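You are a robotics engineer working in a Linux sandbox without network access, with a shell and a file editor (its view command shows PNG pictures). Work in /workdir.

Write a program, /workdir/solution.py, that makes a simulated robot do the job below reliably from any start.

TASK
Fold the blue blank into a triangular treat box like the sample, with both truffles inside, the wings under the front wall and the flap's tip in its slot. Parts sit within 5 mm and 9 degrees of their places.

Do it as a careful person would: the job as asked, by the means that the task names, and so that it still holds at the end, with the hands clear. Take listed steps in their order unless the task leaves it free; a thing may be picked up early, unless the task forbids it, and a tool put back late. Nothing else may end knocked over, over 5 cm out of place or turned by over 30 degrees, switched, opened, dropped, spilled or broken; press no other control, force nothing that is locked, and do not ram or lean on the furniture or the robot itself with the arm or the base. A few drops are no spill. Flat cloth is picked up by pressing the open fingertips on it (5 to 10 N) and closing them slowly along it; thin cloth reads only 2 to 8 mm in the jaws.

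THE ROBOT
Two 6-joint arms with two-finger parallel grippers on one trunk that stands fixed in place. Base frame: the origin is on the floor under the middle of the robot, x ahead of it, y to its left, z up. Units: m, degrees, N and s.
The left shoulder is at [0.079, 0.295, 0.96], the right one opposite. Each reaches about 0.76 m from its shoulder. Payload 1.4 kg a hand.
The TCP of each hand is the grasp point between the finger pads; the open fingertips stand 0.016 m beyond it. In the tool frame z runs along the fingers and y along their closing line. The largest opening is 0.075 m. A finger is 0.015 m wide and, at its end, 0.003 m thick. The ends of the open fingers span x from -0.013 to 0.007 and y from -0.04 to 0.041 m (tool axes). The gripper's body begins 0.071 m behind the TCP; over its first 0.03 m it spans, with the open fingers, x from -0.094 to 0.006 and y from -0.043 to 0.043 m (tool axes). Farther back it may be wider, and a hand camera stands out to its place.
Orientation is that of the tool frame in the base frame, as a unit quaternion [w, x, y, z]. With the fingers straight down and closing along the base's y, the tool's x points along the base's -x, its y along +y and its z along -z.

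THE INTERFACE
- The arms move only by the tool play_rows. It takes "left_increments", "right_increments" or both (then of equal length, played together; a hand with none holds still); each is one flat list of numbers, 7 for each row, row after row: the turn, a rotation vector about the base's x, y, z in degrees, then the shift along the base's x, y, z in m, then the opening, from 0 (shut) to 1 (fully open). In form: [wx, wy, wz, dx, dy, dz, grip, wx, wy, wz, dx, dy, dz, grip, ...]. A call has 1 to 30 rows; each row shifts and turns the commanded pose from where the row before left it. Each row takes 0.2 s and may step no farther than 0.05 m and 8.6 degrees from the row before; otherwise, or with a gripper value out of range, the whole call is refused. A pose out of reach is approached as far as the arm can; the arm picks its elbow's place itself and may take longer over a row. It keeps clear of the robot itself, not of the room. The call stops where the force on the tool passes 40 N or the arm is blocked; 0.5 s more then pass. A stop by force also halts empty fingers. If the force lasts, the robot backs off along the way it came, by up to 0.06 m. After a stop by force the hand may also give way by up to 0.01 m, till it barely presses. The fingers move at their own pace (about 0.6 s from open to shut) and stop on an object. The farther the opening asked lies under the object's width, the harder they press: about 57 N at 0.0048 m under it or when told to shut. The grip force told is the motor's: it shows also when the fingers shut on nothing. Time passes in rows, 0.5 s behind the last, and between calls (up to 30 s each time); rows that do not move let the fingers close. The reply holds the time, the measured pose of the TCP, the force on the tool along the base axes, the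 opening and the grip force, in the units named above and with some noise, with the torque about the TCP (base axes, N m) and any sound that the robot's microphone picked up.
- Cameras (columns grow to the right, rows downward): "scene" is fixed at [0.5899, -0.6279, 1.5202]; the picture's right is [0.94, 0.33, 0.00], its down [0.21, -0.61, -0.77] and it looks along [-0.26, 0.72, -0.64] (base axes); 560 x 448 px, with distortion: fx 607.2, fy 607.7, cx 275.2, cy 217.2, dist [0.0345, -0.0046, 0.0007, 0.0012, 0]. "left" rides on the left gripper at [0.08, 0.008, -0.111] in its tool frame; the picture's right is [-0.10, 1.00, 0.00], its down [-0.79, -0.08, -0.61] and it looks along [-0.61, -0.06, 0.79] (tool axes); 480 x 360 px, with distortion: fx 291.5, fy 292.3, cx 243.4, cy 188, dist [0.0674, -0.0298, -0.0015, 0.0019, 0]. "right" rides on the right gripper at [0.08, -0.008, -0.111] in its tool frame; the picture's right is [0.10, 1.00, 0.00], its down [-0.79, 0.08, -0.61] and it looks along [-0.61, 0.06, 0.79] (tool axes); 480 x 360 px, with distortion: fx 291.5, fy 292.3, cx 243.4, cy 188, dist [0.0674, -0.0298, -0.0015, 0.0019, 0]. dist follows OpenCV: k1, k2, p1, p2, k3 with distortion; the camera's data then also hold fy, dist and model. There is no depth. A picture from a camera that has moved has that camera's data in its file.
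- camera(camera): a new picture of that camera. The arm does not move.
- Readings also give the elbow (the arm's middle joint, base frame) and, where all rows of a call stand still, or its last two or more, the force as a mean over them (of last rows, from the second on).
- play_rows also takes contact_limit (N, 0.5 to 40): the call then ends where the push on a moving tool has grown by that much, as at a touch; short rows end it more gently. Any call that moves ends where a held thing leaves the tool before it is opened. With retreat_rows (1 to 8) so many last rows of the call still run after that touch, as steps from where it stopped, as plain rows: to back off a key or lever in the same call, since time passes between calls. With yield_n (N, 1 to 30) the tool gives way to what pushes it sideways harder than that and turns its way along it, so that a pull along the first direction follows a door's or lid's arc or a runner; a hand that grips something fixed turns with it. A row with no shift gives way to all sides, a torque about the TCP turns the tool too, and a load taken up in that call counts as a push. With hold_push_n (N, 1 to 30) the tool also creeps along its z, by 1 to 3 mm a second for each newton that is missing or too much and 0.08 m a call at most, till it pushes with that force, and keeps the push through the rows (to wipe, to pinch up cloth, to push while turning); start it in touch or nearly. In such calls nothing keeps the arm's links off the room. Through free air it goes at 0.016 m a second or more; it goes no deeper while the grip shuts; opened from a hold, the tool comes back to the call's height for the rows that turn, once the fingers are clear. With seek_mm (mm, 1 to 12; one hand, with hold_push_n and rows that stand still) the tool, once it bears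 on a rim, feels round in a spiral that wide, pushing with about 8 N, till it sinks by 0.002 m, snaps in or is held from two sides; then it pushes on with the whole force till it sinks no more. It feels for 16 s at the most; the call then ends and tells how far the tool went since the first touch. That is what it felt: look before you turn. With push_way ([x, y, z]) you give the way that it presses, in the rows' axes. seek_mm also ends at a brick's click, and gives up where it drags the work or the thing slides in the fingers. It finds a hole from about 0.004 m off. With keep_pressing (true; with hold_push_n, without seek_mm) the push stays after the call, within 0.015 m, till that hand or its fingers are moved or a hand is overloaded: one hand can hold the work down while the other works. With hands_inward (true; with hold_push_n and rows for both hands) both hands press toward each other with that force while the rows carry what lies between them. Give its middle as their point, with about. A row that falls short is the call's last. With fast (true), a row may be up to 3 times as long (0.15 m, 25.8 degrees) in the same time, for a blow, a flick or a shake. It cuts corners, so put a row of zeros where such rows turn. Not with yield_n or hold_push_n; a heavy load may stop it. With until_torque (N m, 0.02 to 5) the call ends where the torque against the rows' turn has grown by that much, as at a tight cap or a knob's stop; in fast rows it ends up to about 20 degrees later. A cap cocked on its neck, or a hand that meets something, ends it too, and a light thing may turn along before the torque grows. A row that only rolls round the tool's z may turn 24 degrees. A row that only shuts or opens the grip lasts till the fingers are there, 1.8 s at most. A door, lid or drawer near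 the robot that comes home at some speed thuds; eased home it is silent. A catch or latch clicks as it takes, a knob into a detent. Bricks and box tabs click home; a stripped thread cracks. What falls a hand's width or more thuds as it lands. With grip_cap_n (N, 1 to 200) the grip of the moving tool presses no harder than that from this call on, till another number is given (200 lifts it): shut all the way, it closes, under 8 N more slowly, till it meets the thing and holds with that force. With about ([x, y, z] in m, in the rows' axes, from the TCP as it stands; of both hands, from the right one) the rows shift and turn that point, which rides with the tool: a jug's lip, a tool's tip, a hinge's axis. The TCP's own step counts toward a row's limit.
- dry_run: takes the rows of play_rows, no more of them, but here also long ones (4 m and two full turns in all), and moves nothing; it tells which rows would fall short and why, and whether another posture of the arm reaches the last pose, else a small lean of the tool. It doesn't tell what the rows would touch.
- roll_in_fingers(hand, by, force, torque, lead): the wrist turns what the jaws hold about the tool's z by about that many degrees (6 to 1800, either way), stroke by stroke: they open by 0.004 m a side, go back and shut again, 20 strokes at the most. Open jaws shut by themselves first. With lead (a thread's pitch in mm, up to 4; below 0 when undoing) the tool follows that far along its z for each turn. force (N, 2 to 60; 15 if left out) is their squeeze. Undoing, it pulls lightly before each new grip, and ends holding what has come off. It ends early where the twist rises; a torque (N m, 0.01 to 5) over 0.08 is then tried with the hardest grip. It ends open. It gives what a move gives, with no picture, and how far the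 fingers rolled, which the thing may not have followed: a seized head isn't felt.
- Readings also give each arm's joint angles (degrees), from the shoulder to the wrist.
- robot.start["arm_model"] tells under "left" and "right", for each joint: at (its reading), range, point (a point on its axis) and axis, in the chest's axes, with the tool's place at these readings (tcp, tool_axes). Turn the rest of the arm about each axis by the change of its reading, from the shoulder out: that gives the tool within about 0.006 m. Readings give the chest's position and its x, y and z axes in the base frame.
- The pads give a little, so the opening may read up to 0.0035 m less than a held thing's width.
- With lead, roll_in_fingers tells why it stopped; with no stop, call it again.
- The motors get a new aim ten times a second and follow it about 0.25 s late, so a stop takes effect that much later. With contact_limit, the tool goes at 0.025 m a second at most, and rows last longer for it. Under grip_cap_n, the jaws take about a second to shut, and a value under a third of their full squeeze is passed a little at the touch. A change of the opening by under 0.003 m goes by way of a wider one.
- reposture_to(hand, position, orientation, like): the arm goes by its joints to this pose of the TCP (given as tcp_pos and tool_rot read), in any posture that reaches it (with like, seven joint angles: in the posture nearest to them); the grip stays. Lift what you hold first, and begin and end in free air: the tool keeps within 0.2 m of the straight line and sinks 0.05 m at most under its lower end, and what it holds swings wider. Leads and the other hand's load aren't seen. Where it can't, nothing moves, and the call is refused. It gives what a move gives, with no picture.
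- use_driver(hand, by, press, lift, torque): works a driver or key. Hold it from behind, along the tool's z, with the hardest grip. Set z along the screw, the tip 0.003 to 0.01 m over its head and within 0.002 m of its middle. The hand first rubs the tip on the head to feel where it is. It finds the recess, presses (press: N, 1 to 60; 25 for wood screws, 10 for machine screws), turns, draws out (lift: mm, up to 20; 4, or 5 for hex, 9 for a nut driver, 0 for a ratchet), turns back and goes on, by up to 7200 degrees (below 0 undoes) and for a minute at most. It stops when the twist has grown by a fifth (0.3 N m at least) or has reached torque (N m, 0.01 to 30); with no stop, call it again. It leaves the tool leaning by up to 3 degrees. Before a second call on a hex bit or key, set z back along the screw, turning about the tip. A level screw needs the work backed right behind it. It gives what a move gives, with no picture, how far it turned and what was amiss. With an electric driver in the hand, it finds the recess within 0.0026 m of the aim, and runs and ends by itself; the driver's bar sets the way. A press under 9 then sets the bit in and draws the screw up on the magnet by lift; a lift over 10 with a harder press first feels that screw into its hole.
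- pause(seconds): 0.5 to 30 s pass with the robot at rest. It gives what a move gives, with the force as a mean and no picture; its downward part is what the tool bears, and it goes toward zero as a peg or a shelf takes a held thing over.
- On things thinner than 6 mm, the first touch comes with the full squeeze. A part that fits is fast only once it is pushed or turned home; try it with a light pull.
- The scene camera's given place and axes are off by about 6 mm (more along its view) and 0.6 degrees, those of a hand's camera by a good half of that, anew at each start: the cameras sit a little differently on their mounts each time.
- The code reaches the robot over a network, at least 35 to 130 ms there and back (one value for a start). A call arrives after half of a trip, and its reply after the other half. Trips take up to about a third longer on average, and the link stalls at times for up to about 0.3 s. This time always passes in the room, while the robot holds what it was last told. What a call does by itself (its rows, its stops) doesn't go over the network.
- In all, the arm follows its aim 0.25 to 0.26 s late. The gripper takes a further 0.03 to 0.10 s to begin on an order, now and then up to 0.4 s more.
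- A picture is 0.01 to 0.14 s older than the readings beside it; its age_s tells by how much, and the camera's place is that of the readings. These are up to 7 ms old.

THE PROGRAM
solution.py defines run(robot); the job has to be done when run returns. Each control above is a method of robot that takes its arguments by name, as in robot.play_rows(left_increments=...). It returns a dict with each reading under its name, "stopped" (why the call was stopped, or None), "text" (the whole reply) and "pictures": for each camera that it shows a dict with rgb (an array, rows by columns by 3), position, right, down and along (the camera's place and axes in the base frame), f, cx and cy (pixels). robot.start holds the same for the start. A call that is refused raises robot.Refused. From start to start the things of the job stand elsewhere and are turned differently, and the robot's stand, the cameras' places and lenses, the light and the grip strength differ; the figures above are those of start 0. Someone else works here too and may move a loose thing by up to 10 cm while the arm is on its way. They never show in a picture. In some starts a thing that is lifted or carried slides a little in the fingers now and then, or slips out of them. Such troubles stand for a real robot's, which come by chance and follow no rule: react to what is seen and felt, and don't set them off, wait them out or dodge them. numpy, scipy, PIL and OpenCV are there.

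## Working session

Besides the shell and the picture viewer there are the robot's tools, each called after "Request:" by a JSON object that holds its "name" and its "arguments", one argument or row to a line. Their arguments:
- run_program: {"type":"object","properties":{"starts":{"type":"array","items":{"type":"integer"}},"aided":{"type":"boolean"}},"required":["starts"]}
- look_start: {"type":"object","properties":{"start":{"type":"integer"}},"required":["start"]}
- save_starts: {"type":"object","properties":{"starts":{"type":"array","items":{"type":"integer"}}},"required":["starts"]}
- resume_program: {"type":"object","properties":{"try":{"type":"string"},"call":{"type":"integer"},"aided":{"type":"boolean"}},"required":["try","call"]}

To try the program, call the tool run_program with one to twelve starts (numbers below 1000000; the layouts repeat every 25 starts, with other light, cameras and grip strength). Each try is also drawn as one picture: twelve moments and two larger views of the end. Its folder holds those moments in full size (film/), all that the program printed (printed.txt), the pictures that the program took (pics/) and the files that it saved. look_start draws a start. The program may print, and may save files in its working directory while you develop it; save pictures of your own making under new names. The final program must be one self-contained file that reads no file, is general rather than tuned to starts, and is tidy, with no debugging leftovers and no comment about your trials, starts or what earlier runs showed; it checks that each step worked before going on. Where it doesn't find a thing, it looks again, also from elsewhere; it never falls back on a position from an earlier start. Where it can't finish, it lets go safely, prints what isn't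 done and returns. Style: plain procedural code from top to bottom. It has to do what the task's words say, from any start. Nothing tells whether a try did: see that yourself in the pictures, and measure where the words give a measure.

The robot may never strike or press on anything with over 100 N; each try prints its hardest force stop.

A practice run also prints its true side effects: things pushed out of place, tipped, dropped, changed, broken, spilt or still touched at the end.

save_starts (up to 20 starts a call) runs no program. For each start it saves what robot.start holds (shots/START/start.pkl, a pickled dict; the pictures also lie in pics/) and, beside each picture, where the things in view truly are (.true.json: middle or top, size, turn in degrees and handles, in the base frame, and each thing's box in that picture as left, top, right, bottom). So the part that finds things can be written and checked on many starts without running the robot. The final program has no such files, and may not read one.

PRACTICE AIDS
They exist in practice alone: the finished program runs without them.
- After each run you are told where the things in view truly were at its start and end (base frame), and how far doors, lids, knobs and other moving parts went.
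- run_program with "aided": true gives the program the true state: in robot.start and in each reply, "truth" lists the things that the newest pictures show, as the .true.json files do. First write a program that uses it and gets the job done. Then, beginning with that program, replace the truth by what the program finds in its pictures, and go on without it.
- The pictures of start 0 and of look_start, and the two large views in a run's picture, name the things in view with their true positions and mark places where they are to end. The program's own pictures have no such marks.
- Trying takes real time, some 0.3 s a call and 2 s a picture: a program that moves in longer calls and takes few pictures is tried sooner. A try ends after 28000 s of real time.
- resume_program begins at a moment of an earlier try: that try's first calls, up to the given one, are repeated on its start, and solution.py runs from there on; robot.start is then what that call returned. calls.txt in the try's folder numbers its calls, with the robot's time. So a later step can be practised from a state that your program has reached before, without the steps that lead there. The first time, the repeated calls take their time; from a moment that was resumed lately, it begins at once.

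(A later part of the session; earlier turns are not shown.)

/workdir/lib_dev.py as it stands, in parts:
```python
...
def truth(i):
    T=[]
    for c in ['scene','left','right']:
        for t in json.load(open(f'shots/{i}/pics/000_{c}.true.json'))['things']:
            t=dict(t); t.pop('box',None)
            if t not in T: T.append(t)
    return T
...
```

```bash
cd /workdir && cat parts/kin.py parts/vis0.py parts/tips.py
```

```text
import numpy as np, pickle, time, cv2
from scipy.spatial.transform import Rotation as Rot
np.set_printoptions(precision=4,suppress=True,linewidth=200)
J6=[0,1,3,4,5,6]
def rot(v): return cv2.Rodrigues(np.asarray(v,float))[0]
def rotvec(R): return Rot.from_matrix(R).as_rotvec()
def frame(R,p):
    T=np.eye(4); T[:3,:3]=R; T[:3,3]=p; return T
def inv(T): return frame(T[:3,:3].T,-T[:3,:3].T@T[:3,3])
def about(axis,point,ang):
    R=rot(np.asarray(axis,float)*ang); return frame(R,point-R@np.asarray(point,float))
def read_pose(r,h):
    q=r[h+'_tool_rot']; return frame(Rot.from_quat([q[1],q[2],q[3],q[0]]).as_matrix(),r[h+'_tcp_pos'])
def read_q(r,h): return np.radians(r[h+'_joint angles'])[J6]
def make_arm(start,h):
    m=start['arm_model'][h]; c=np.array(start['chest position'])
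    ax=np.array(m['axis'])[J6]; ax/=np.linalg.norm(ax,axis=1)[:,None]
    U,_,V=np.linalg.svd(np.array(m['tool_axes']).T)
    return dict(at=np.radians(m['at'])[J6],axis=ax,point=np.array(m['point'])[J6]+c,range=np.radians(m['range'])[J6],tool=frame(U@V,np.array(m['tcp'])+c))
def fk(a,q,jac=False):
    T=np.eye(4); W=[];P=[]
    for i in range(6):
        W.append(T[:3,:3]@a['axis'][i]); P.append(T[:3,:3]@a['point'][i]+T[:3,3])
        T=T@about(a['axis'][i],a['point'][i],q[i]-a['at'][i])
    T=T@a['tool']
    if not jac: return T
    W=np.array(W);P=np.array(P)
    return T,np.vstack([np.cross(W,T[:3,3]-P).T,W.T]),P
def ik(a,T,q):
    q=np.array(q)
    for _ in range(30):
        F,J,_p=fk(a,q,True)
        e=np.r_[T[:3,3]-F[:3,3],rotvec(T[:3,:3]@F[:3,:3].T)]
        if np.abs(e).max()<1e-6: break
        d=np.linalg.solve(J.T@J+1e-6*np.eye(6),J.T@e)
        q+=d*min(1,0.4/np.abs(d).max())
    return q
DOWN=np.diag([-1.,1,-1])
def Rz(d): return rot([0,0,np.radians(d)])
def Ry(d): return rot([0,np.radians(d),0])
def Rx(d): return rot([np.radians(d),0,0])
HALF=np.array([[5.9,160.5],[9.05,151.35],[50,107.2],[50,33.4],[108.4,-0.25],[103.15,-2.9],[103.0,-27.9],[68.8,-47.6],[55.5,-30.4],[50,-33.2],[50,-102.95]])/1000
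def outline(half=HALF): return np.vstack([half,half[::-1]*[-1,1]])
def cam_pose(p): 
    U,_,V=np.linalg.svd(np.c_[p['right'],p['down'],p['along']]); return frame(U@V,p['position'])
def project(p,C,X):
    Y=(np.asarray(X)-C[:3,3])@C[:3,:3]; z=np.maximum(Y[...,2],1e-3)
    x,y=Y[...,0]/z,Y[...,1]/z; k1,k2,p1,p2,_=p['dist']; r2=np.minimum(x*x+y*y,2.0); g=1+k1*r2+k2*r2*r2
    return np.stack([p['f']*(x*g+2*p1*x*y+p2*(r2+2*x*x))+p['cx'],p['fy']*(y*g+p1*(r2+2*y*y)+2*p2*x*y)+p['cy']],-1)
def sample(img,uv):
    uv=uv.astype(np.float32); s=uv.shape[:-1]; uv=uv.reshape(len(uv),-1,2)
    return cv2.remap(img,uv[...,0],uv[...,1],cv2.INTER_LINEAR,borderMode=cv2.BORDER_CONSTANT,borderValue=np.nan).reshape(s+img.shape[2:])
def blueness(p):
    a=p['rgb'].astype(np.float32); s=a.sum(2)
    b=(a[...,2]-a[...,0])/(s+30)
    dark=cv2.dilate((cv2.GaussianBlur(a.max(2),(0,0),0.7)<95).astype(np.uint8),np.ones((3,3),np.uint8))>0
    b[dark]=np.nan
    return b
def edge_points(poly,step=0.003,z=0.0008):
    X=[];N=[];I=[]
    for i,(a,b) in enumerate(zip(poly,np.roll(poly,-1,0))):
        L=np.linalg.norm(b-a); n=max(1,int((L-0.003)/step)); t=(b-a)/L
        for s in (np.linspace(0.002,L-0.002,n) if n>1 else [L/2]): X.append([*(a+t*s),z]); N.append([-t[1],t[0],0]); I.append((i,s/L))
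    return np.array(X),np.array(N),np.array(I)
def find_edges(p,b,C,X,N,reach):
    uv=project(p,C,X); tn=project(p,C,X+np.cross([0,0,1],N)*5e-4)-uv
    n=np.c_[tn[:,1],-tn[:,0]]; n/=np.linalg.norm(n,axis=1)[:,None]+1e-12
    n*=np.sign(((project(p,C,X+N*5e-4)-uv)*n).sum(1))[:,None]
    s=np.arange(-reach-3,reach+3.01,0.5)
    t=np.c_[-n[:,1],n[:,0]]
    prof=sum(sample(b,uv[:,None]+s[None,:,None]*n[:,None]+k*t[:,None]) for k in(-1,0,1))/3
    k=np.r_[np.ones(6),0,-np.ones(6)]/6
    g=np.stack([prof[:,i:i+len(s)-12]*k[i] for i in range(13)]).sum(0)
    g=np.nan_to_num(g,nan=-1); j=g.argmax(1); r=np.arange(len(j)); best=g[r,j]
    w=np.stack([prof[r,j+i] for i in range(13)],1)
    hi,lo=w[:,:2].mean(1),w[:,-2:].mean(1)
    off=s[j+6]+(((w-lo[:,None])/(hi-lo+1e-9)[:,None]).sum(1)-6.5)*0.5
    ok=(best>0.05)&(j>0)&(j<g.shape[1]-1)&np.isfinite(off)
    return uv+(np.nan_to_num(off)[:,None]-0.23)*n,n,ok
def nudge(C,d): return frame(rot(d[3:])@C[:3,:3],C[:3,3]+d[:3])
def fit_cam(p,C,poly,reaches=(25,15,8,4,3,3)):
    b=blueness(p); X,N,I=edge_points(poly)
    for reach in reaches:
        m,n,ok=find_edges(p,b,C,X,N,reach)
        if ok.sum()<20: return None
        for it in range(4):
            f=lambda c:((project(p,c,X[ok])-m[ok])*n[ok]).sum(1)
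            e=f(C); J=np.stack([(f(nudge(C,d))-e)/1e-5 for d in np.eye(6)*1e-5],1)
            w=1/(1+(e/(reach/5))**2)
            C=nudge(C,-np.linalg.solve((J.T*w)@J+np.diag([1e3]*3+[1e2]*3)*(reach/3)**2,(J.T*w)@e))
    return C,e,ok,m,n
def coarse(p,C,poly,span=0.03):
    b=np.nan_to_num(np.clip((blueness(p)-0.01)*30,-1,1)); S=500
    g=np.arange(-0.22,0.22,1/S); u,v=np.meshgrid(g,g+0.03)
    top=np.nan_to_num(sample(b,project(p,C,np.stack([u,v,0*u],-1))))
    best=(-1e9,)
    for yaw in range(-8,9,2):
        t=np.zeros((180,180),np.uint8); q=poly@Rz(yaw)[:2,:2].T
        cv2.fillPoly(t,[np.round((q-[-0.18,-0.15])*S).astype(np.int32)],1)
        t=2.*t-cv2.dilate(t,np.ones((11,11),np.uint8))
        s=cv2.matchTemplate(top,t.astype(np.float32),cv2.TM_CCORR); j=np.unravel_index(s.argmax(),s.shape)
        best=max(best,(s.max(),yaw,(j[1]-20)/S,(j[0]-20)/S))
    return inv(frame(Rz(best[1]),[best[2],best[3],0]))@C
def rays(p,uv):
    K=np.array([[p['f'],0,p['cx']],[0,p['fy'],p['cy']],[0,0,1]])
    n=cv2.undistortPoints(np.asarray(uv,float).reshape(-1,1,2),K,np.array(p['dist']))[:,0]
    return np.c_[n,np.ones(len(n))]
def tip_pixel(p,guess):
    """The end of the dark finger that points up the picture near guess."""
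    S=6; u0,v0=int(guess[0])-32,int(guess[1])-28
    g=p['rgb'][v0:v0+64,u0:u0+64].astype(np.float32).mean(2)
    lo=np.percentile(g[-10:],8); hi=np.median(g[:30])
    if hi-lo<50: return None
    m=(cv2.resize(g,None,fx=S,fy=S,interpolation=cv2.INTER_CUBIC)<(lo+hi)/2).astype(np.uint8)
    m=cv2.morphologyEx(m,cv2.MORPH_OPEN,np.ones((11,11),np.uint8))
    n,lab=cv2.connectedComponents(m); m=lab==np.bincount(lab[-1],minlength=2)[1:].argmax()+1
    w=m.sum(1); top=np.argmax(w>=3*S)
    if top<S or top>54*S or not 4*S<w[top+2*S]<10*S: return None
    u=np.nonzero(m[top+S:top+2*S])[1].mean()
    return np.array([u0+(u+.5)/S-.5,v0+top/S-.5])
```

```bash
cd /workdir && cat parts/ctl.py && cat mock.py && cat lib_dev.py show.py
```

```text
HANDS=('left','right')
SLACK=np.radians([0.38,1.3,0.68,0.95,0.8,0.72]); SAG=np.radians([0,-0.3,0,-0.1,0,0])
STIFF=np.array([80,80,80,10,10,10.])
TIP=np.array([0.004,0,0.015])
S={}
def setup(robot):
    r=robot.start; S.update(arm={},calls=0,last=r)
    for h in HANDS:
        a=make_arm(r,h); a['q']=ik(a,read_pose(r,h),a['at']); a['cmd']=a['q'].copy(); a['off']=np.zeros(6); a['grip']=1.0
        a['way']=np.zeros(6); a['aim']=a['q'].copy(); a['push']=np.zeros(6)
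        s=1 if h=='left' else -1
        U,_,V=np.linalg.svd(np.array([[-.0975*s,-.7871,-.609],[.9952,-.077*s,-.0597*s],[0,-.612,.7908]]))
        a['mount_read']=frame(U@V,[0.08,0.008*s,-0.111]); a['mount']=a['mount_read'].copy()
        S['arm'][h]=a
def call(name,**k):
    r=getattr(S['robot'],name)(**k); S['calls']+=1
    if 'truth' in r and r['truth']:
        for t in r['truth']: S.setdefault('truth',{})[t['name'].replace('blue box blank ','')]=t
    if 'left_tcp_pos' in r:
        S['last']=r
        for h in HANDS: S['arm'][h]['q']=ik(S['arm'][h],read_pose(r,h),read_q(r,h))
    if r.get('stopped'): print('STOP',S['calls'],r['stopped'])
    return r
def tip_pose(h):
    a=S['arm'][h]; return fk(a,a['q']+a['off'])@frame(np.eye(3),TIP)
def solve(h,T,q=None):
    a=S['arm'][h]; return ik(a,T@frame(np.eye(3),-TIP),(a['aim'] if q is None else q)+a['off'])-a['off']
def reachable(h,q):
    a=S['arm'][h]; return bool((q>a['range'][:,0]+0.06).all() and (q<a['range'][:,1]-0.06).all() and q[2]>0.3)
def play(cmds,grips=None,still=2,**k):
    """cmds: hand -> joint commands, one for each row."""
    rows={h:[] for h in cmds}
    for i in range(max(len(c) for c in cmds.values())+still):
        new={}
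        for h,c in cmds.items():
            a=S['arm'][h]; T=fk(a,a['cmd']); a['cmd']=c[min(i,len(c)-1)]; N=fk(a,a['cmd'])
            g=np.atleast_1d((grips or {}).get(h,a['grip'])); a['grip']=float(g[min(i,len(g)-1)])
            new[h]=np.r_[np.degrees(rotvec(N[:3,:3]@T[:3,:3].T)),(N-T)[:3,3]]
        m=int(max(max(np.linalg.norm(v[:3])/8.4,np.linalg.norm(v[3:])/0.048) for v in new.values()))+1
        for h,v in new.items(): rows[h]+=[[*v/m,S['arm'][h]['grip']]]*m
    n=len(rows[h])
    parts=-(-n//30); size=-(-n//parts)
    for i in range(0,n,size):
        r=call('play_rows',**{h+'_increments':[float(x) for x in np.ravel(v[i:i+size])] for h,v in rows.items()},**k)
    return r
def between(A,Bp,step,turn):
    w=rotvec(Bp[:3,:3]@A[:3,:3].T); d=(Bp-A)[:3,3]
    n=int(max(1,np.ceil(np.linalg.norm(d)/step),np.ceil(np.degrees(np.linalg.norm(w))/turn)))
    return [frame(rot(w*t)@A[:3,:3],A[:3,3]+d*t) for t in np.arange(1,n+1)/n]
def plan(h,poses,step=0.02,turn=5,push=None):
    a=S['arm'][h]; T=fk(a,a['aim']+a['off'])@frame(np.eye(3),TIP); Q=[a['aim']]
    for P in poses:
        for X in between(T,P,step,turn): Q.append(solve(h,X,Q[-1]))
        T=P
    bad=[q for q in Q[1:] if not reachable(h,q)]
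    if bad: raise RuntimeError('out of reach %s %s'%(h,np.degrees(bad[-1]).round()))
    out=[]; now=a['q']
    for i,q in enumerate(Q[1:]):
        d=q-now; a['way']=np.clip(a['way']+d/np.radians(0.12),-1,1); now=q
        if push is not None: a['push']=fk(a,q,True)[1][:3].T@np.asarray(push,float)/STIFF
        out.append(q+SAG+SLACK*a['way']+a['push'])
    a['aim']=Q[-1]
    return out
def settle(h,tol=0.0008,tries=4):
    a=S['arm'][h]
    for _ in range(tries):
        err=np.linalg.norm((fk(a,a['aim'])@frame(np.eye(3),TIP)-fk(a,a['q'])@frame(np.eye(3),TIP))[:3,3])
        if err<tol: break
        if err>0.015: raise RuntimeError('%s hand fell short by %.3f: %s'%(h,err,S['last']['text']))
        e=a['aim']-a['q']; lag=a['cmd']-a['q']-SAG; s=np.sign(e)
        arm=np.linalg.norm(fk(a,a['q'],True)[1][:3],axis=0); go=np.abs(e)*arm>tol/3
        a['way']=np.where(go,s,0)
        play({h:[np.where(go,a['aim']+s*np.maximum(SLACK*0.9,s*lag),a['q']+lag*0.5)+SAG]},still=2)
    return np.linalg.norm((fk(a,a['aim'])@frame(np.eye(3),TIP)-fk(a,a['q'])@frame(np.eye(3),TIP))[:3,3])
def move(h,*poses,step=0.02,turn=5,grip=None,push=(0,0,0),still=2,exact=False):
    play({h:plan(h,poses,step,turn,push)},None if grip is None else {h:grip},still)
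    if exact: return settle(h)
def grip(h,g,still=3,**k): play({h:[S['arm'][h]['cmd']]},{h:g},still,**k)
def picture(c): return call('camera',camera=c)['pictures'][c]
def tool(yaw,tilt,roll=0,lean=0): return Rz(yaw)@Rx(lean)@Ry(-tilt)@DOWN@Rz(roll)
def at(uvz,R): return frame(R,(S['B']@np.r_[np.array(uvz)/1000,1])[:3])
def where(h): return (inv(S['B'])@tip_pose(h))[:3,3]*1000
def heading(h,p): a=S['arm'][h]['point'][0]; return np.degrees(np.arctan2(p[1]-a[1],p[0]-a[0]))
def calibrate(h,p):
    a=S['arm'][h]; M=a['mount_read']; ends=np.array([[.006,-.0393,.015],[.006,.0393,.015]])
    t=[tip_pixel(p,x) for x in project(p,M,ends)]
    if t[0] is None or t[1] is None: return False
    d=rays(p,t)@M[:3,:3].T; k=np.linalg.lstsq(np.c_[-d[0],d[1]],ends[1]-ends[0],rcond=None)[0]
    a['mount']=frame(M[:3,:3],ends.mean(0)-(d[0]*k[0]+d[1]*k[1])/2); return True
def look(h,p=None,first=False,poly=None):
    a=S['arm'][h]; p=p or picture(h); q=ik(a,cam_pose(p)@inv(a['mount_read']),a['q']); a['q']=q
    C=inv(S['B'])@fk(a,q+a['off'])@a['mount']
    if first: C=coarse(p,C,outline())
    f=fit_cam(p,C,outline(),(25,15,8,4,3,3) if first else (12,8,4,3,3))
    if f is None: print('no fit'); return p
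    old=where(h); aim=fk(a,a['aim']+a['off'])
    a['off']=ik(a,S['B']@f[0]@inv(a['mount']),q+a['off'])-q
    print(h,'look',S['calls'],f[2].sum(),f[1].std().round(2),'tip',where(h).round(1),'jump',(where(h)-old).round(1))
    return p
def angles():
    return {k:S['truth'][k]['now'] for k in('left end','left wing','right end','right wing','front','back','flap','tip') if k in S['truth']}
def true_B():
    T=S['truth']; b=np.array(T['blue box blank']['centre']); y=T['blue box blank']['yaw']
    return frame(Rz(y),[b[0],b[1],0.75])
def report(tag='',c='scene'):
    if c: picture(c)
    b=S['truth']['blue box blank']; print(tag,S['calls'],b['centre'],b['yaw'],b['tilt'],' '.join('%s=%.0f'%(k.replace('left ','L').replace('right ','R'),v) for k,v in angles().items()))
def checkpoint(name):
    print('CHECKPOINT',name,S['calls']); pickle.dump({k:v for k,v in S.items() if k!='robot'},open('ck_%s.pkl'%name,'wb'))
def begin(robot,resume=None):
    if resume: S.update(pickle.load(open(resume,'rb')))
    else:
        setup(robot); S['truth']={t['name'].replace('blue box blank ',''):t for t in robot.start.get('truth',[])}
    S['robot']=robot
def dry(h,*poses):
    a=S['arm'][h]; T=fk(a,a['cmd']); rows=[]
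    for P in poses:
        N=fk(a,solve(h,P)); rows+=[*np.degrees(rotvec(N[:3,:3]@T[:3,:3].T)),*(N-T)[:3,3],a['grip']]; T=N
    return call('dry_run',**{h+'_increments':[float(x) for x in rows]})
def span(b,d,phi,w,side=1,tilt=0):
    """finger B's tip at b (blank mm), finger A in direction d (deg, blank frame), raised by phi."""
    yaw=np.degrees(np.arctan2(S['B'][1,0],S['B'][0,0]))+d
    R=Rz(yaw)@Ry(-phi)@Rz(90*side)@Ry(-tilt)@DOWN
    T=at(b,R); T[:3,3]+=Rz(yaw)@Ry(-phi)@np.array([w/2000,0,0]); return T
def st(tag,c='left',h='left'):
    r=S['last']
    if c: picture(c)
    b=S['truth']['blue box blank']
    print(tag,S['calls'],'w %.1f f %.1f'%(r[h+'_width']*1000,r[h+'_gripper_force']),'Fz',r[h+'_ft_force'][2],'tip',where(h).round(1),'B',b['centre'][:2],b['yaw'],b['tilt'],' '.join('%s=%.0f'%(k.replace('left ','L').replace('right ','R'),v) for k,v in angles().items() if abs(v)>1.5))
def hinge(p,d): return frame(Rz(d),[p[0]/1000,p[1]/1000,0.0005])
HINGE={'front':hinge((0,-35),-90),'back':hinge((0,35),90),'right end':hinge((50,0),0),'left end':hinge((-50,0),180)}
def panel(name,th): return S['B']@HINGE[name]@frame(Ry(-th),[0,0,0])
def lock(x,y,z,side,t,lean=0): return frame(Ry(-lean)@Rz(90*side)@Ry(-t)@DOWN,np.array([x,y,z])/1000)
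def pinch(x,y,z,side,t,lean=0): return lock(x,y,z,side,t,lean-90)
BODY=np.array([[x,y,z] for x,y,z in [(-.094,-.043,-.086),(-.094,.043,-.086),(.006,-.043,-.086),(.006,.043,-.086),(.1,-.03,-.12),(.1,.03,-.12),(-.094,-.043,-.13),(-.094,.043,-.13)]])
def margin(h,poses,q=None):
    a=S['arm'][h]; m=1e9
    for P in poses:
        if q is None:
            q=a['at'].copy(); q[:]=np.radians([heading(h,P[:3,3]),40,70,70,90,0]); D=frame(tool(heading(h,P[:3,3]),15),P[:3,3]); q=solve(h,D,q)
            for X in between(D,P,1,25): q=solve(h,X,q)
        q=solve(h,P,q)
        if np.abs(fk(a,q+a['off'])@frame(np.eye(3),TIP)-P).max()>1e-3: return -99
        m=min(m,np.degrees(q-a['range'][:,0]).min(),np.degrees(a['range'][:,1]-q).min(),np.degrees(q[2])-15,((BODY@P[:3,:3].T+P[:3,3])[:,2].min()-0.755)*1000)
    return m
def choose(h,make,tilts=range(-45,46,5)):
    c=[(min(margin(h,make(s,t)),12)-abs(t)*0.15,s,t) for s in(1,-1) for t in tilts]
    best=max(c); print('choose',np.round(best,1)); return best[1:]
def catch(h,n,L,y,s,t,w=75,press=15,th=0):
    x=L+2.5-w/2
    move(h,panel(n,th)@lock(x,y,35,s,t),grip=w/75); look(h)
    move(h,panel(n,th)@lock(x,y,6,s,t),exact=True)
    lean=-1.0
    move(h,panel(n,th)@lock(x,y,0,s,t,lean),push=(0,0,-press),still=3); st('down',None)
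    for k in range(7):
        w=min(w,S['last'][h+'_width']*1000+1)-3.1; grip(h,w/75,still=2); f=S['last'][h+'_gripper_force']; st('step %d'%k,None)
        if f>7: return S['last'][h+'_width']*1000
        if k: lean+=0.7
        move(h,panel(n,th)@lock(L-w/2,y,0,s,t,lean),push=(0,0,-press),still=1)
def under(x,y,z,s,t,lean,w):
    T=pinch(x,y,z,s,t,lean); T[:3,3]-=Ry(90-lean)@[w/2000,0,0]; return T
"""kinematic dry run of solution.py: python mock.py"""
import runpy,sys,numpy as np
g=runpy.run_path('solution.py'); G=g['run'].__globals__; S=G['S']
def call(name,**k):
    S['calls']+=1
    if name=='play_rows':
        for h in G['HANDS']:
            if h+'_increments' in k:
                a=S['arm'][h]; a['q']=a['aim'].copy(); S['last'][h+'_width']=a['grip']*0.075; S['last'][h+'_gripper_force']=9
    return {'pictures':{'left':None,'right':None,'scene':None},'text':'mock'}
G['call']=call; G['look']=lambda *a,**k:None; G['checkpoint']=lambda n:None
if len(sys.argv)<2: G['st']=lambda tag,*a,**k:print(tag,end='; ')
g['run'](None); print('MOCK OK')
import pickle,json,numpy as np,glob
def truth(i):
    T=[]
    for c in ['scene','left','right']:
        for t in json.load(open(f'shots/{i}/pics/000_{c}.true.json'))['things']:
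            t=dict(t); t.pop('box',None)
            if t not in T: T.append(t)
    return T
def start(i): return pickle.load(open(f'shots/{i}/start.pkl','rb'))
import sys,glob,cv2,numpy as np
# show.py run_prefix cols scale idx...   (idx = index into pics after the start ones; negative ok)
run=sorted(glob.glob('runs/'+(sys.argv[1] if sys.argv[1]!='-' else '')+'*'))[-1]
f=[x for x in sorted(glob.glob(run+'/pics/*.png'),key=lambda x:int(x.split('/')[-1].split('_')[0])) if '/000_' not in x]
if len(sys.argv)==2: print(run,' '.join('%d:%s'%(i,x.split('/')[-1][:-4]) for i,x in enumerate(f))); sys.exit()
cols=int(sys.argv[2]); sc=float(sys.argv[3]); idx=[]
for a in sys.argv[4:]:
    if ':' in a: idx+=list(range(len(f)))[slice(*[int(x) if x else None for x in a.split(':')])]
    else: idx.append(int(a))
W,H=int(480*sc),int(360*sc); ims=[]
for i in idx:
    im=cv2.resize(cv2.imread(f[i]),(W,H),interpolation=cv2.INTER_CUBIC if sc>1 else cv2.INTER_AREA)
    cv2.putText(im,'%d %s'%(i,f[i].split('/')[-1][:-4]),(3,14),0,0.5,(0,255,255),1); ims.append(im)
while len(ims)%cols: ims.append(ims[0]*0)
cv2.imwrite('a.png',np.vstack([np.hstack(ims[i:i+cols]) for i in range(0,len(ims),cols)]))
```

View /workdir/start0/pics/000_scene.png

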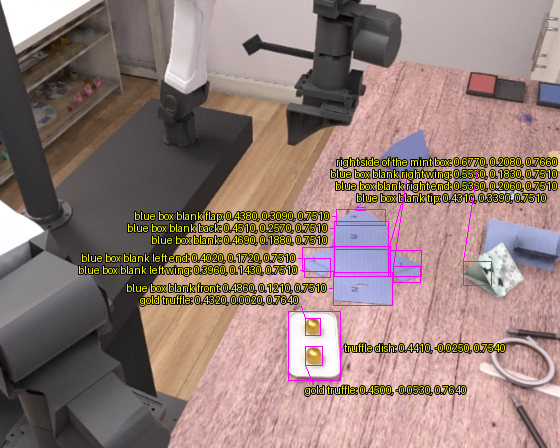

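```bash
cd /workdir && python -c "
from lib_dev import *
for t in truth(0): print(t)
"; ls runs; cat e5.py; cat solution.py | tail -40
```

```text
{'name': 'blue box blank', 'centre': [0.469, 0.188, 0.751], 'size': [0.1, 0.07, 0.002], 'yaw': 14.0, 'tilt': 0, 'foot_top_z': [0.75, 0.751]}
{'name': 'gold truffle', 'centre': [0.432, 0.002, 0.764], 'size': [0.025, 0.025, 0.02], 'yaw': -72.0, 'tilt': 0, 'foot_top_z': [0.754, 0.773]}
{'name': 'gold truffle', 'centre': [0.45, -0.053, 0.764], 'size': [0.025, 0.025, 0.02], 'yaw': -72.0, 'tilt': 0, 'foot_top_z': [0.754, 0.773]}
{'name': 'blue box blank left end', 'centre': [0.402, 0.172, 0.751], 'moves': 'turns', 'axis': [-0.25, 0.97, 0.0], 'pivot': [0.42, 0.176, 0.751], 'now': 0.0, 'shut_open': [90.0, 0.0]}
{'name': 'blue box blank left wing', 'centre': [0.396, 0.143, 0.751], 'handles': [[0.397, 0.138, 0.751]], 'moves': 'turns', 'axis': [-0.96, 0.27, 0.0], 'pivot': [0.396, 0.153, 0.751], 'now': 0.0, 'shut_open': [90.0, 0.0]}
{'name': 'ruler', 'centre': [0.42, -0.43, 0.751], 'size': [0.21, 0.034, 0.003], 'yaw': -10.0, 'tilt': 0, 'foot_top_z': [0.75, 0.753]}
{'name': 'blue box blank back', 'centre': [0.451, 0.257, 0.751], 'moves': 'turns', 'axis': [0.97, 0.25, 0.0], 'pivot': [0.46, 0.222, 0.751], 'now': 0.0, 'shut_open': [120.0, 0.0]}
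{'name': 'blue box blank flap', 'centre': [0.438, 0.309, 0.751], 'moves': 'turns', 'axis': [0.97, 0.25, 0.0], 'pivot': [0.443, 0.292, 0.751], 'now': 0.0, 'shut_open': [120.0, 0.0]}
{'name': 'blue box blank tip', 'centre': [0.431, 0.339, 0.751], 'moves': 'turns', 'axis': [0.97, 0.25, 0.0], 'pivot': [0.432, 0.335, 0.751], 'now': 0.0, 'shut_open': [90.0, 0.0]}
{'name': 'blue box blank front', 'centre': [0.486, 0.121, 0.751], 'handles': [[0.476, 0.092, 0.751]], 'moves': 'turns', 'axis': [-0.97, -0.25, 0.0], 'pivot': [0.478, 0.154, 0.751], 'now': 0.0, 'shut_open': [120.0, 0.0]}
{'name': 'blue box blank right end', 'centre': [0.536, 0.206, 0.751], 'moves': 'turns', 'axis': [0.25, -0.97, 0.0], 'pivot': [0.517, 0.201, 0.751], 'now': 0.0, 'shut_open': [90.0, 0.0]}
{'name': 'blue box blank right wing', 'centre': [0.555, 0.183, 0.751], 'handles': [[0.556, 0.179, 0.751]], 'moves': 'turns', 'axis': [-0.72, -0.7, 0.0], 'pivot': [0.55, 0.192, 0.751], 'now': 0.0, 'shut_open': [90.0, 0.0]}
{'name': 'truffle dish', 'centre': [0.441, -0.025, 0.754], 'size': [0.13, 0.08, 0.008], 'yaw': -72.0, 'tilt': 0, 'foot_top_z': [0.75, 0.758]}
{'name': 'kitchen scale tare button', 'centre': [0.604, -0.465, 0.769], 'handles': [[0.604, -0.465, 0.771]], 'moves': 'slides', 'axis': [0.0, 0.0, -1.0], 'now': -0.0, 'shut_open': [0.0, 0.002]}
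{'name': 'base of the mint box', 'centre': [0.673, 0.243, 0.774], 'moves': 'turns', 'axis': [-0.52, -0.85, 0.0], 'pivot': [0.666, 0.247, 0.75], 'now': -0.0, 'shut_open': [0.0, 19.0]}
{'name': 'right side of the mint box', 'centre': [0.677, 0.208, 0.766], 'moves': 'turns', 'axis': [-0.28, 0.17, -0.94], 'pivot': [0.654, 0.212, 0.774], 'now': 0.0, 'shut_open': [0.0, 19.0]}
003_start0
004_start16
004_start3
005_start0
006_start17
007_start17
008_start17
009_start17
010_start17
011_start17
012_start17
013_start17
014_start17
015_start17
016_start17
017_start17
018_start17
019_start17
020_start17
021_start17
022_start17
023_start17
024_start17
025_start17
026_start17
027_start17
028_start17
def run(robot):
    begin(robot,'/workdir/runs/007_start17/ck_cal.pkl')
    h='left'
    for press,d,yaw in ((4,(0,30),0),(8,(30,0),0),(8,(0,-30),0),(4,(-30,0),0),(6,(0,0),40),(6,(0,0),-40)):
        S['B']=true_B(); y0=np.degrees(np.arctan2(S['B'][1,0],S['B'][0,0]))
        move(h,at([0,0,20],tool(y0,5)),grip=1); move(h,at([0,0,0],tool(y0,5)),step=0.005,push=(0,0,-press)); st('down')
        f=np.r_[d,0]/30*press*0.4
        move(h,at([*d,0],tool(y0+yaw,5)),step=0.005,turn=4,push=S['B'][:3,:3]@f+(0,0,-press),still=3); st('drag %s'%(S['last']['left_ft_force'],))
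        T=inv(S['B'])@true_B(); print('   blank moved',T[:2,3]*1000,np.degrees(np.arctan2(T[1,0],T[0,0])).round(1),'hand yaw',np.degrees(rotvec(tip_pose(h)[:3,:3]@tool(y0,5).T)).round(1))
        move(h,frame(tip_pose(h)[:3,:3],tip_pose(h)[:3,3]+[0,0,0.02]))
def panel(name,th): return S['B']@HINGE[name]@frame(Ry(-th),[0,0,0])
def lock(x,y,z,side,t,lean=0): return frame(Ry(-lean)@Rz(90*side)@Ry(-t)@DOWN,np.array([x,y,z])/1000)
def pinch(x,y,z,side,t,lean=0): return lock(x,y,z,side,t,lean-90)
BODY=np.array([[x,y,z] for x,y,z in [(-.094,-.043,-.086),(-.094,.043,-.086),(.006,-.043,-.086),(.006,.043,-.086),(.1,-.03,-.12),(.1,.03,-.12),(-.094,-.043,-.13),(-.094,.043,-.13)]])
def margin(h,poses,q=None):
    a=S['arm'][h]; m=1e9
    for P in poses:
        if q is None:
            q=a['at'].copy(); q[:]=np.radians([heading(h,P[:3,3]),40,70,70,90,0]); D=frame(tool(heading(h,P[:3,3]),15),P[:3,3]); q=solve(h,D,q)
            for X in between(D,P,1,25): q=solve(h,X,q)
        q=solve(h,P,q)
        if np.abs(fk(a,q+a['off'])@frame(np.eye(3),TIP)-P).max()>1e-3: return -99
        m=min(m,np.degrees(q-a['range'][:,0]).min(),np.degrees(a['range'][:,1]-q).min(),np.degrees(q[2])-15,((BODY@P[:3,:3].T+P[:3,3])[:,2].min()-0.755)*1000)
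    return m
def choose(h,make,tilts=range(-45,46,5)):
    c=[(min(margin(h,make(s,t)),12)-abs(t)*0.15,s,t) for s in(1,-1) for t in tilts]
    best=max(c); print('choose',np.round(best,1)); return best[1:]
def catch(h,n,L,y,s,t,w=75,press=15,th=0):
    x=L+2.5-w/2
    move(h,panel(n,th)@lock(x,y,35,s,t),grip=w/75); look(h)
    move(h,panel(n,th)@lock(x,y,6,s,t),exact=True)
    lean=-1.0
    move(h,panel(n,th)@lock(x,y,0,s,t,lean),push=(0,0,-press),still=3); st('down',None)
    for k in range(7):
        w=min(w,S['last'][h+'_width']*1000+1)-3.1; grip(h,w/75,still=2); f=S['last'][h+'_gripper_force']; st('step %d'%k,None)
        if f>7: return S['last'][h+'_width']*1000
        if k: lean+=0.7
        move(h,panel(n,th)@lock(L-w/2,y,0,s,t,lean),push=(0,0,-press),still=1)
def under(x,y,z,s,t,lean,w):
    T=pinch(x,y,z,s,t,lean); T[:3,3]-=Ry(90-lean)@[w/2000,0,0]; return T
def run(robot):
    begin(robot,'/workdir/runs/007_start17/ck_cal.pkl')
    h='left'
    for press,d,yaw in ((4,(0,30),0),(8,(30,0),0),(8,(0,-30),0),(4,(-30,0),0),(6,(0,0),40),(6,(0,0),-40)):
        S['B']=true_B(); y0=np.degrees(np.arctan2(S['B'][1,0],S['B'][0,0]))
        move(h,at([0,0,20],tool(y0,5)),grip=1); move(h,at([0,0,0],tool(y0,5)),step=0.005,push=(0,0,-press)); st('down')
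        f=np.r_[d,0]/30*press*0.4
        move(h,at([*d,0],tool(y0+yaw,5)),step=0.005,turn=4,push=S['B'][:3,:3]@f+(0,0,-press),still=3); st('drag %s'%(S['last']['left_ft_force'],))
        T=inv(S['B'])@true_B(); print('   blank moved',T[:2,3]*1000,np.degrees(np.arctan2(T[1,0],T[0,0])).round(1),'hand yaw',np.degrees(rotvec(tip_pose(h)[:3,:3]@tool(y0,5).T)).round(1))
        move(h,frame(tip_pose(h)[:3,:3],tip_pose(h)[:3,3]+[0,0,0.02]))
```

```bash
cd /workdir
cat runs/028_start17/printed.txt; python show.py 026; python show.py 024; ls runs/026_start17 runs/026_start17/pics | head -60
```

```text
down 22 w 74.3 f 0.0 Fz 6.6 tip [-5.6  3.5  0.8] B [0.421, 0.11] 6.0 0 
drag [5.0, -4.7, 2.2] 24 w 74.3 f 0.0 Fz 2.2 tip [-2.6 28.6  0.9] B [0.42, 0.129] 6.0 0 
   blank moved [ 0.9915 19.0004] 0.0 hand yaw [-0.3  0.5  0.2]
down 28 w 74.3 f 0.1 Fz 11.4 tip [-7.9  5.8  0.4] B [0.42, 0.129] 6.0 0 
drag [-9.3, 1.5, 7.7] 30 w 74.5 f 0.1 Fz 7.7 tip [22.1  0.5 -0.6] B [0.441, 0.126] 7.0 0 
   blank moved [20.5714 -5.1787] 1.0 hand yaw [-0.3  1.3 -0.4]
down 34 w 74.3 f 0.1 Fz 10.7 tip [-7.8  5.6  0.1] B [0.442, 0.126] 7.0 0 
drag [-6.4, 6.7, 8.7] 36 w 74.3 f 0.1 Fz 8.7 tip [ -2.9 -30.4   0.1] B [0.45, 0.096] 6.0 0 
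   blank moved [  4.2843 -30.7513] -1.0 hand yaw [-0.5  0.5 -0.5]
down 40 w 74.5 f 0.1 Fz 6.5 tip [-2.6  2.6  0.5] B [0.45, 0.095] 6.0 0 
drag [6.9, -1.7, 2.7] 42 w 74.5 f 0.1 Fz 2.7 tip [-28.6  -1.2   1.2] B [0.425, 0.09] 6.0 0 
   blank moved [-25.3857  -2.3594] 0.0 hand yaw [-0.4 -0.2  0.1]
down 46 w 74.3 f 0.0 Fz 10.5 tip [-4.6  3.5  0.5] B [0.425, 0.09] 6.0 0 
drag [2.8, -3.3, 4.8] 48 w 74.3 f 0.0 Fz 4.8 tip [-19.3  -1.1   2.5] B [0.43, 0.091] 6.0 0 
   blank moved [5.0771 0.4719] 0.0 hand yaw [ 1.   3.5 37.9]
down 52 w 74.3 f 0.2 Fz 9.4 tip [-4.5  3.1  0.6] B [0.431, 0.092] 7.0 0 
drag [-1.3, 2.2, 5.7] 54 w 74.5 f 0.0 Fz 5.7 tip [12.8 -7.9  0.9] B [0.427, 0.091] 6.0 0 
   blank moved [-4.0921 -0.5051] -1.0 hand yaw [ -0.8  -3.2 -39.2]
runs/026_start17 0:086_right 1:088_right 2:092_right 3:096_right 4:100_right 5:103_right 6:107_right 7:110_right 8:113_right 9:118_right 10:122_right 11:125_right 12:129_right 13:132_right 14:136_right 15:141_right
runs/024_start17 0:053_left 1:070_left 2:074_left 3:082_right 4:084_right 5:087_right 6:089_right
runs/026_start17:
calls.txt
film
film.png
pics
printed.txt
solution.py

runs/026_start17/pics:
086_right.json
086_right.png
088_right.json
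088_right.png
092_right.json
092_right.png
096_right.json
096_right.png
100_right.json
100_right.png
103_right.json
103_right.png
107_right.json
107_right.png
110_right.json
110_right.png
113_right.json
113_right.png
118_right.json
118_right.png
122_right.json
122_right.png
125_right.json
125_right.png
129_right.json
129_right.png
132_right.json
132_right.png
136_right.json
136_right.png
141_right.json
141_right.png
```

```bash
cd /workdir && python show.py 026 3 0.9 1 4 6 9 12 15; cat runs/026_start17/pics/141_right.json | head -c 900; ls runs/026_start17/film
```

```text
{"position": [0.315, -0.0311, 0.9277], "right": [-0.6363, 0.7715, -0.0005], "down": [0.4982, 0.4114, 0.7632], "along": [0.5891, 0.4854, -0.6461], "f": 291.5, "cx": 243.4, "cy": 188.0, "fy": 292.3, "dist": [0.0674, -0.0298, -0.0015, 0.0019, 0], "model": "radial", "age_s": 0.024}00_92s.png
01_97s.png
02_105s.png
03_110s.png
04_120s.png
05_152s.png
06_190s.png
07_203s.png
08_216s.png
09_229s.png
10_259s.png
11_267s.png
```

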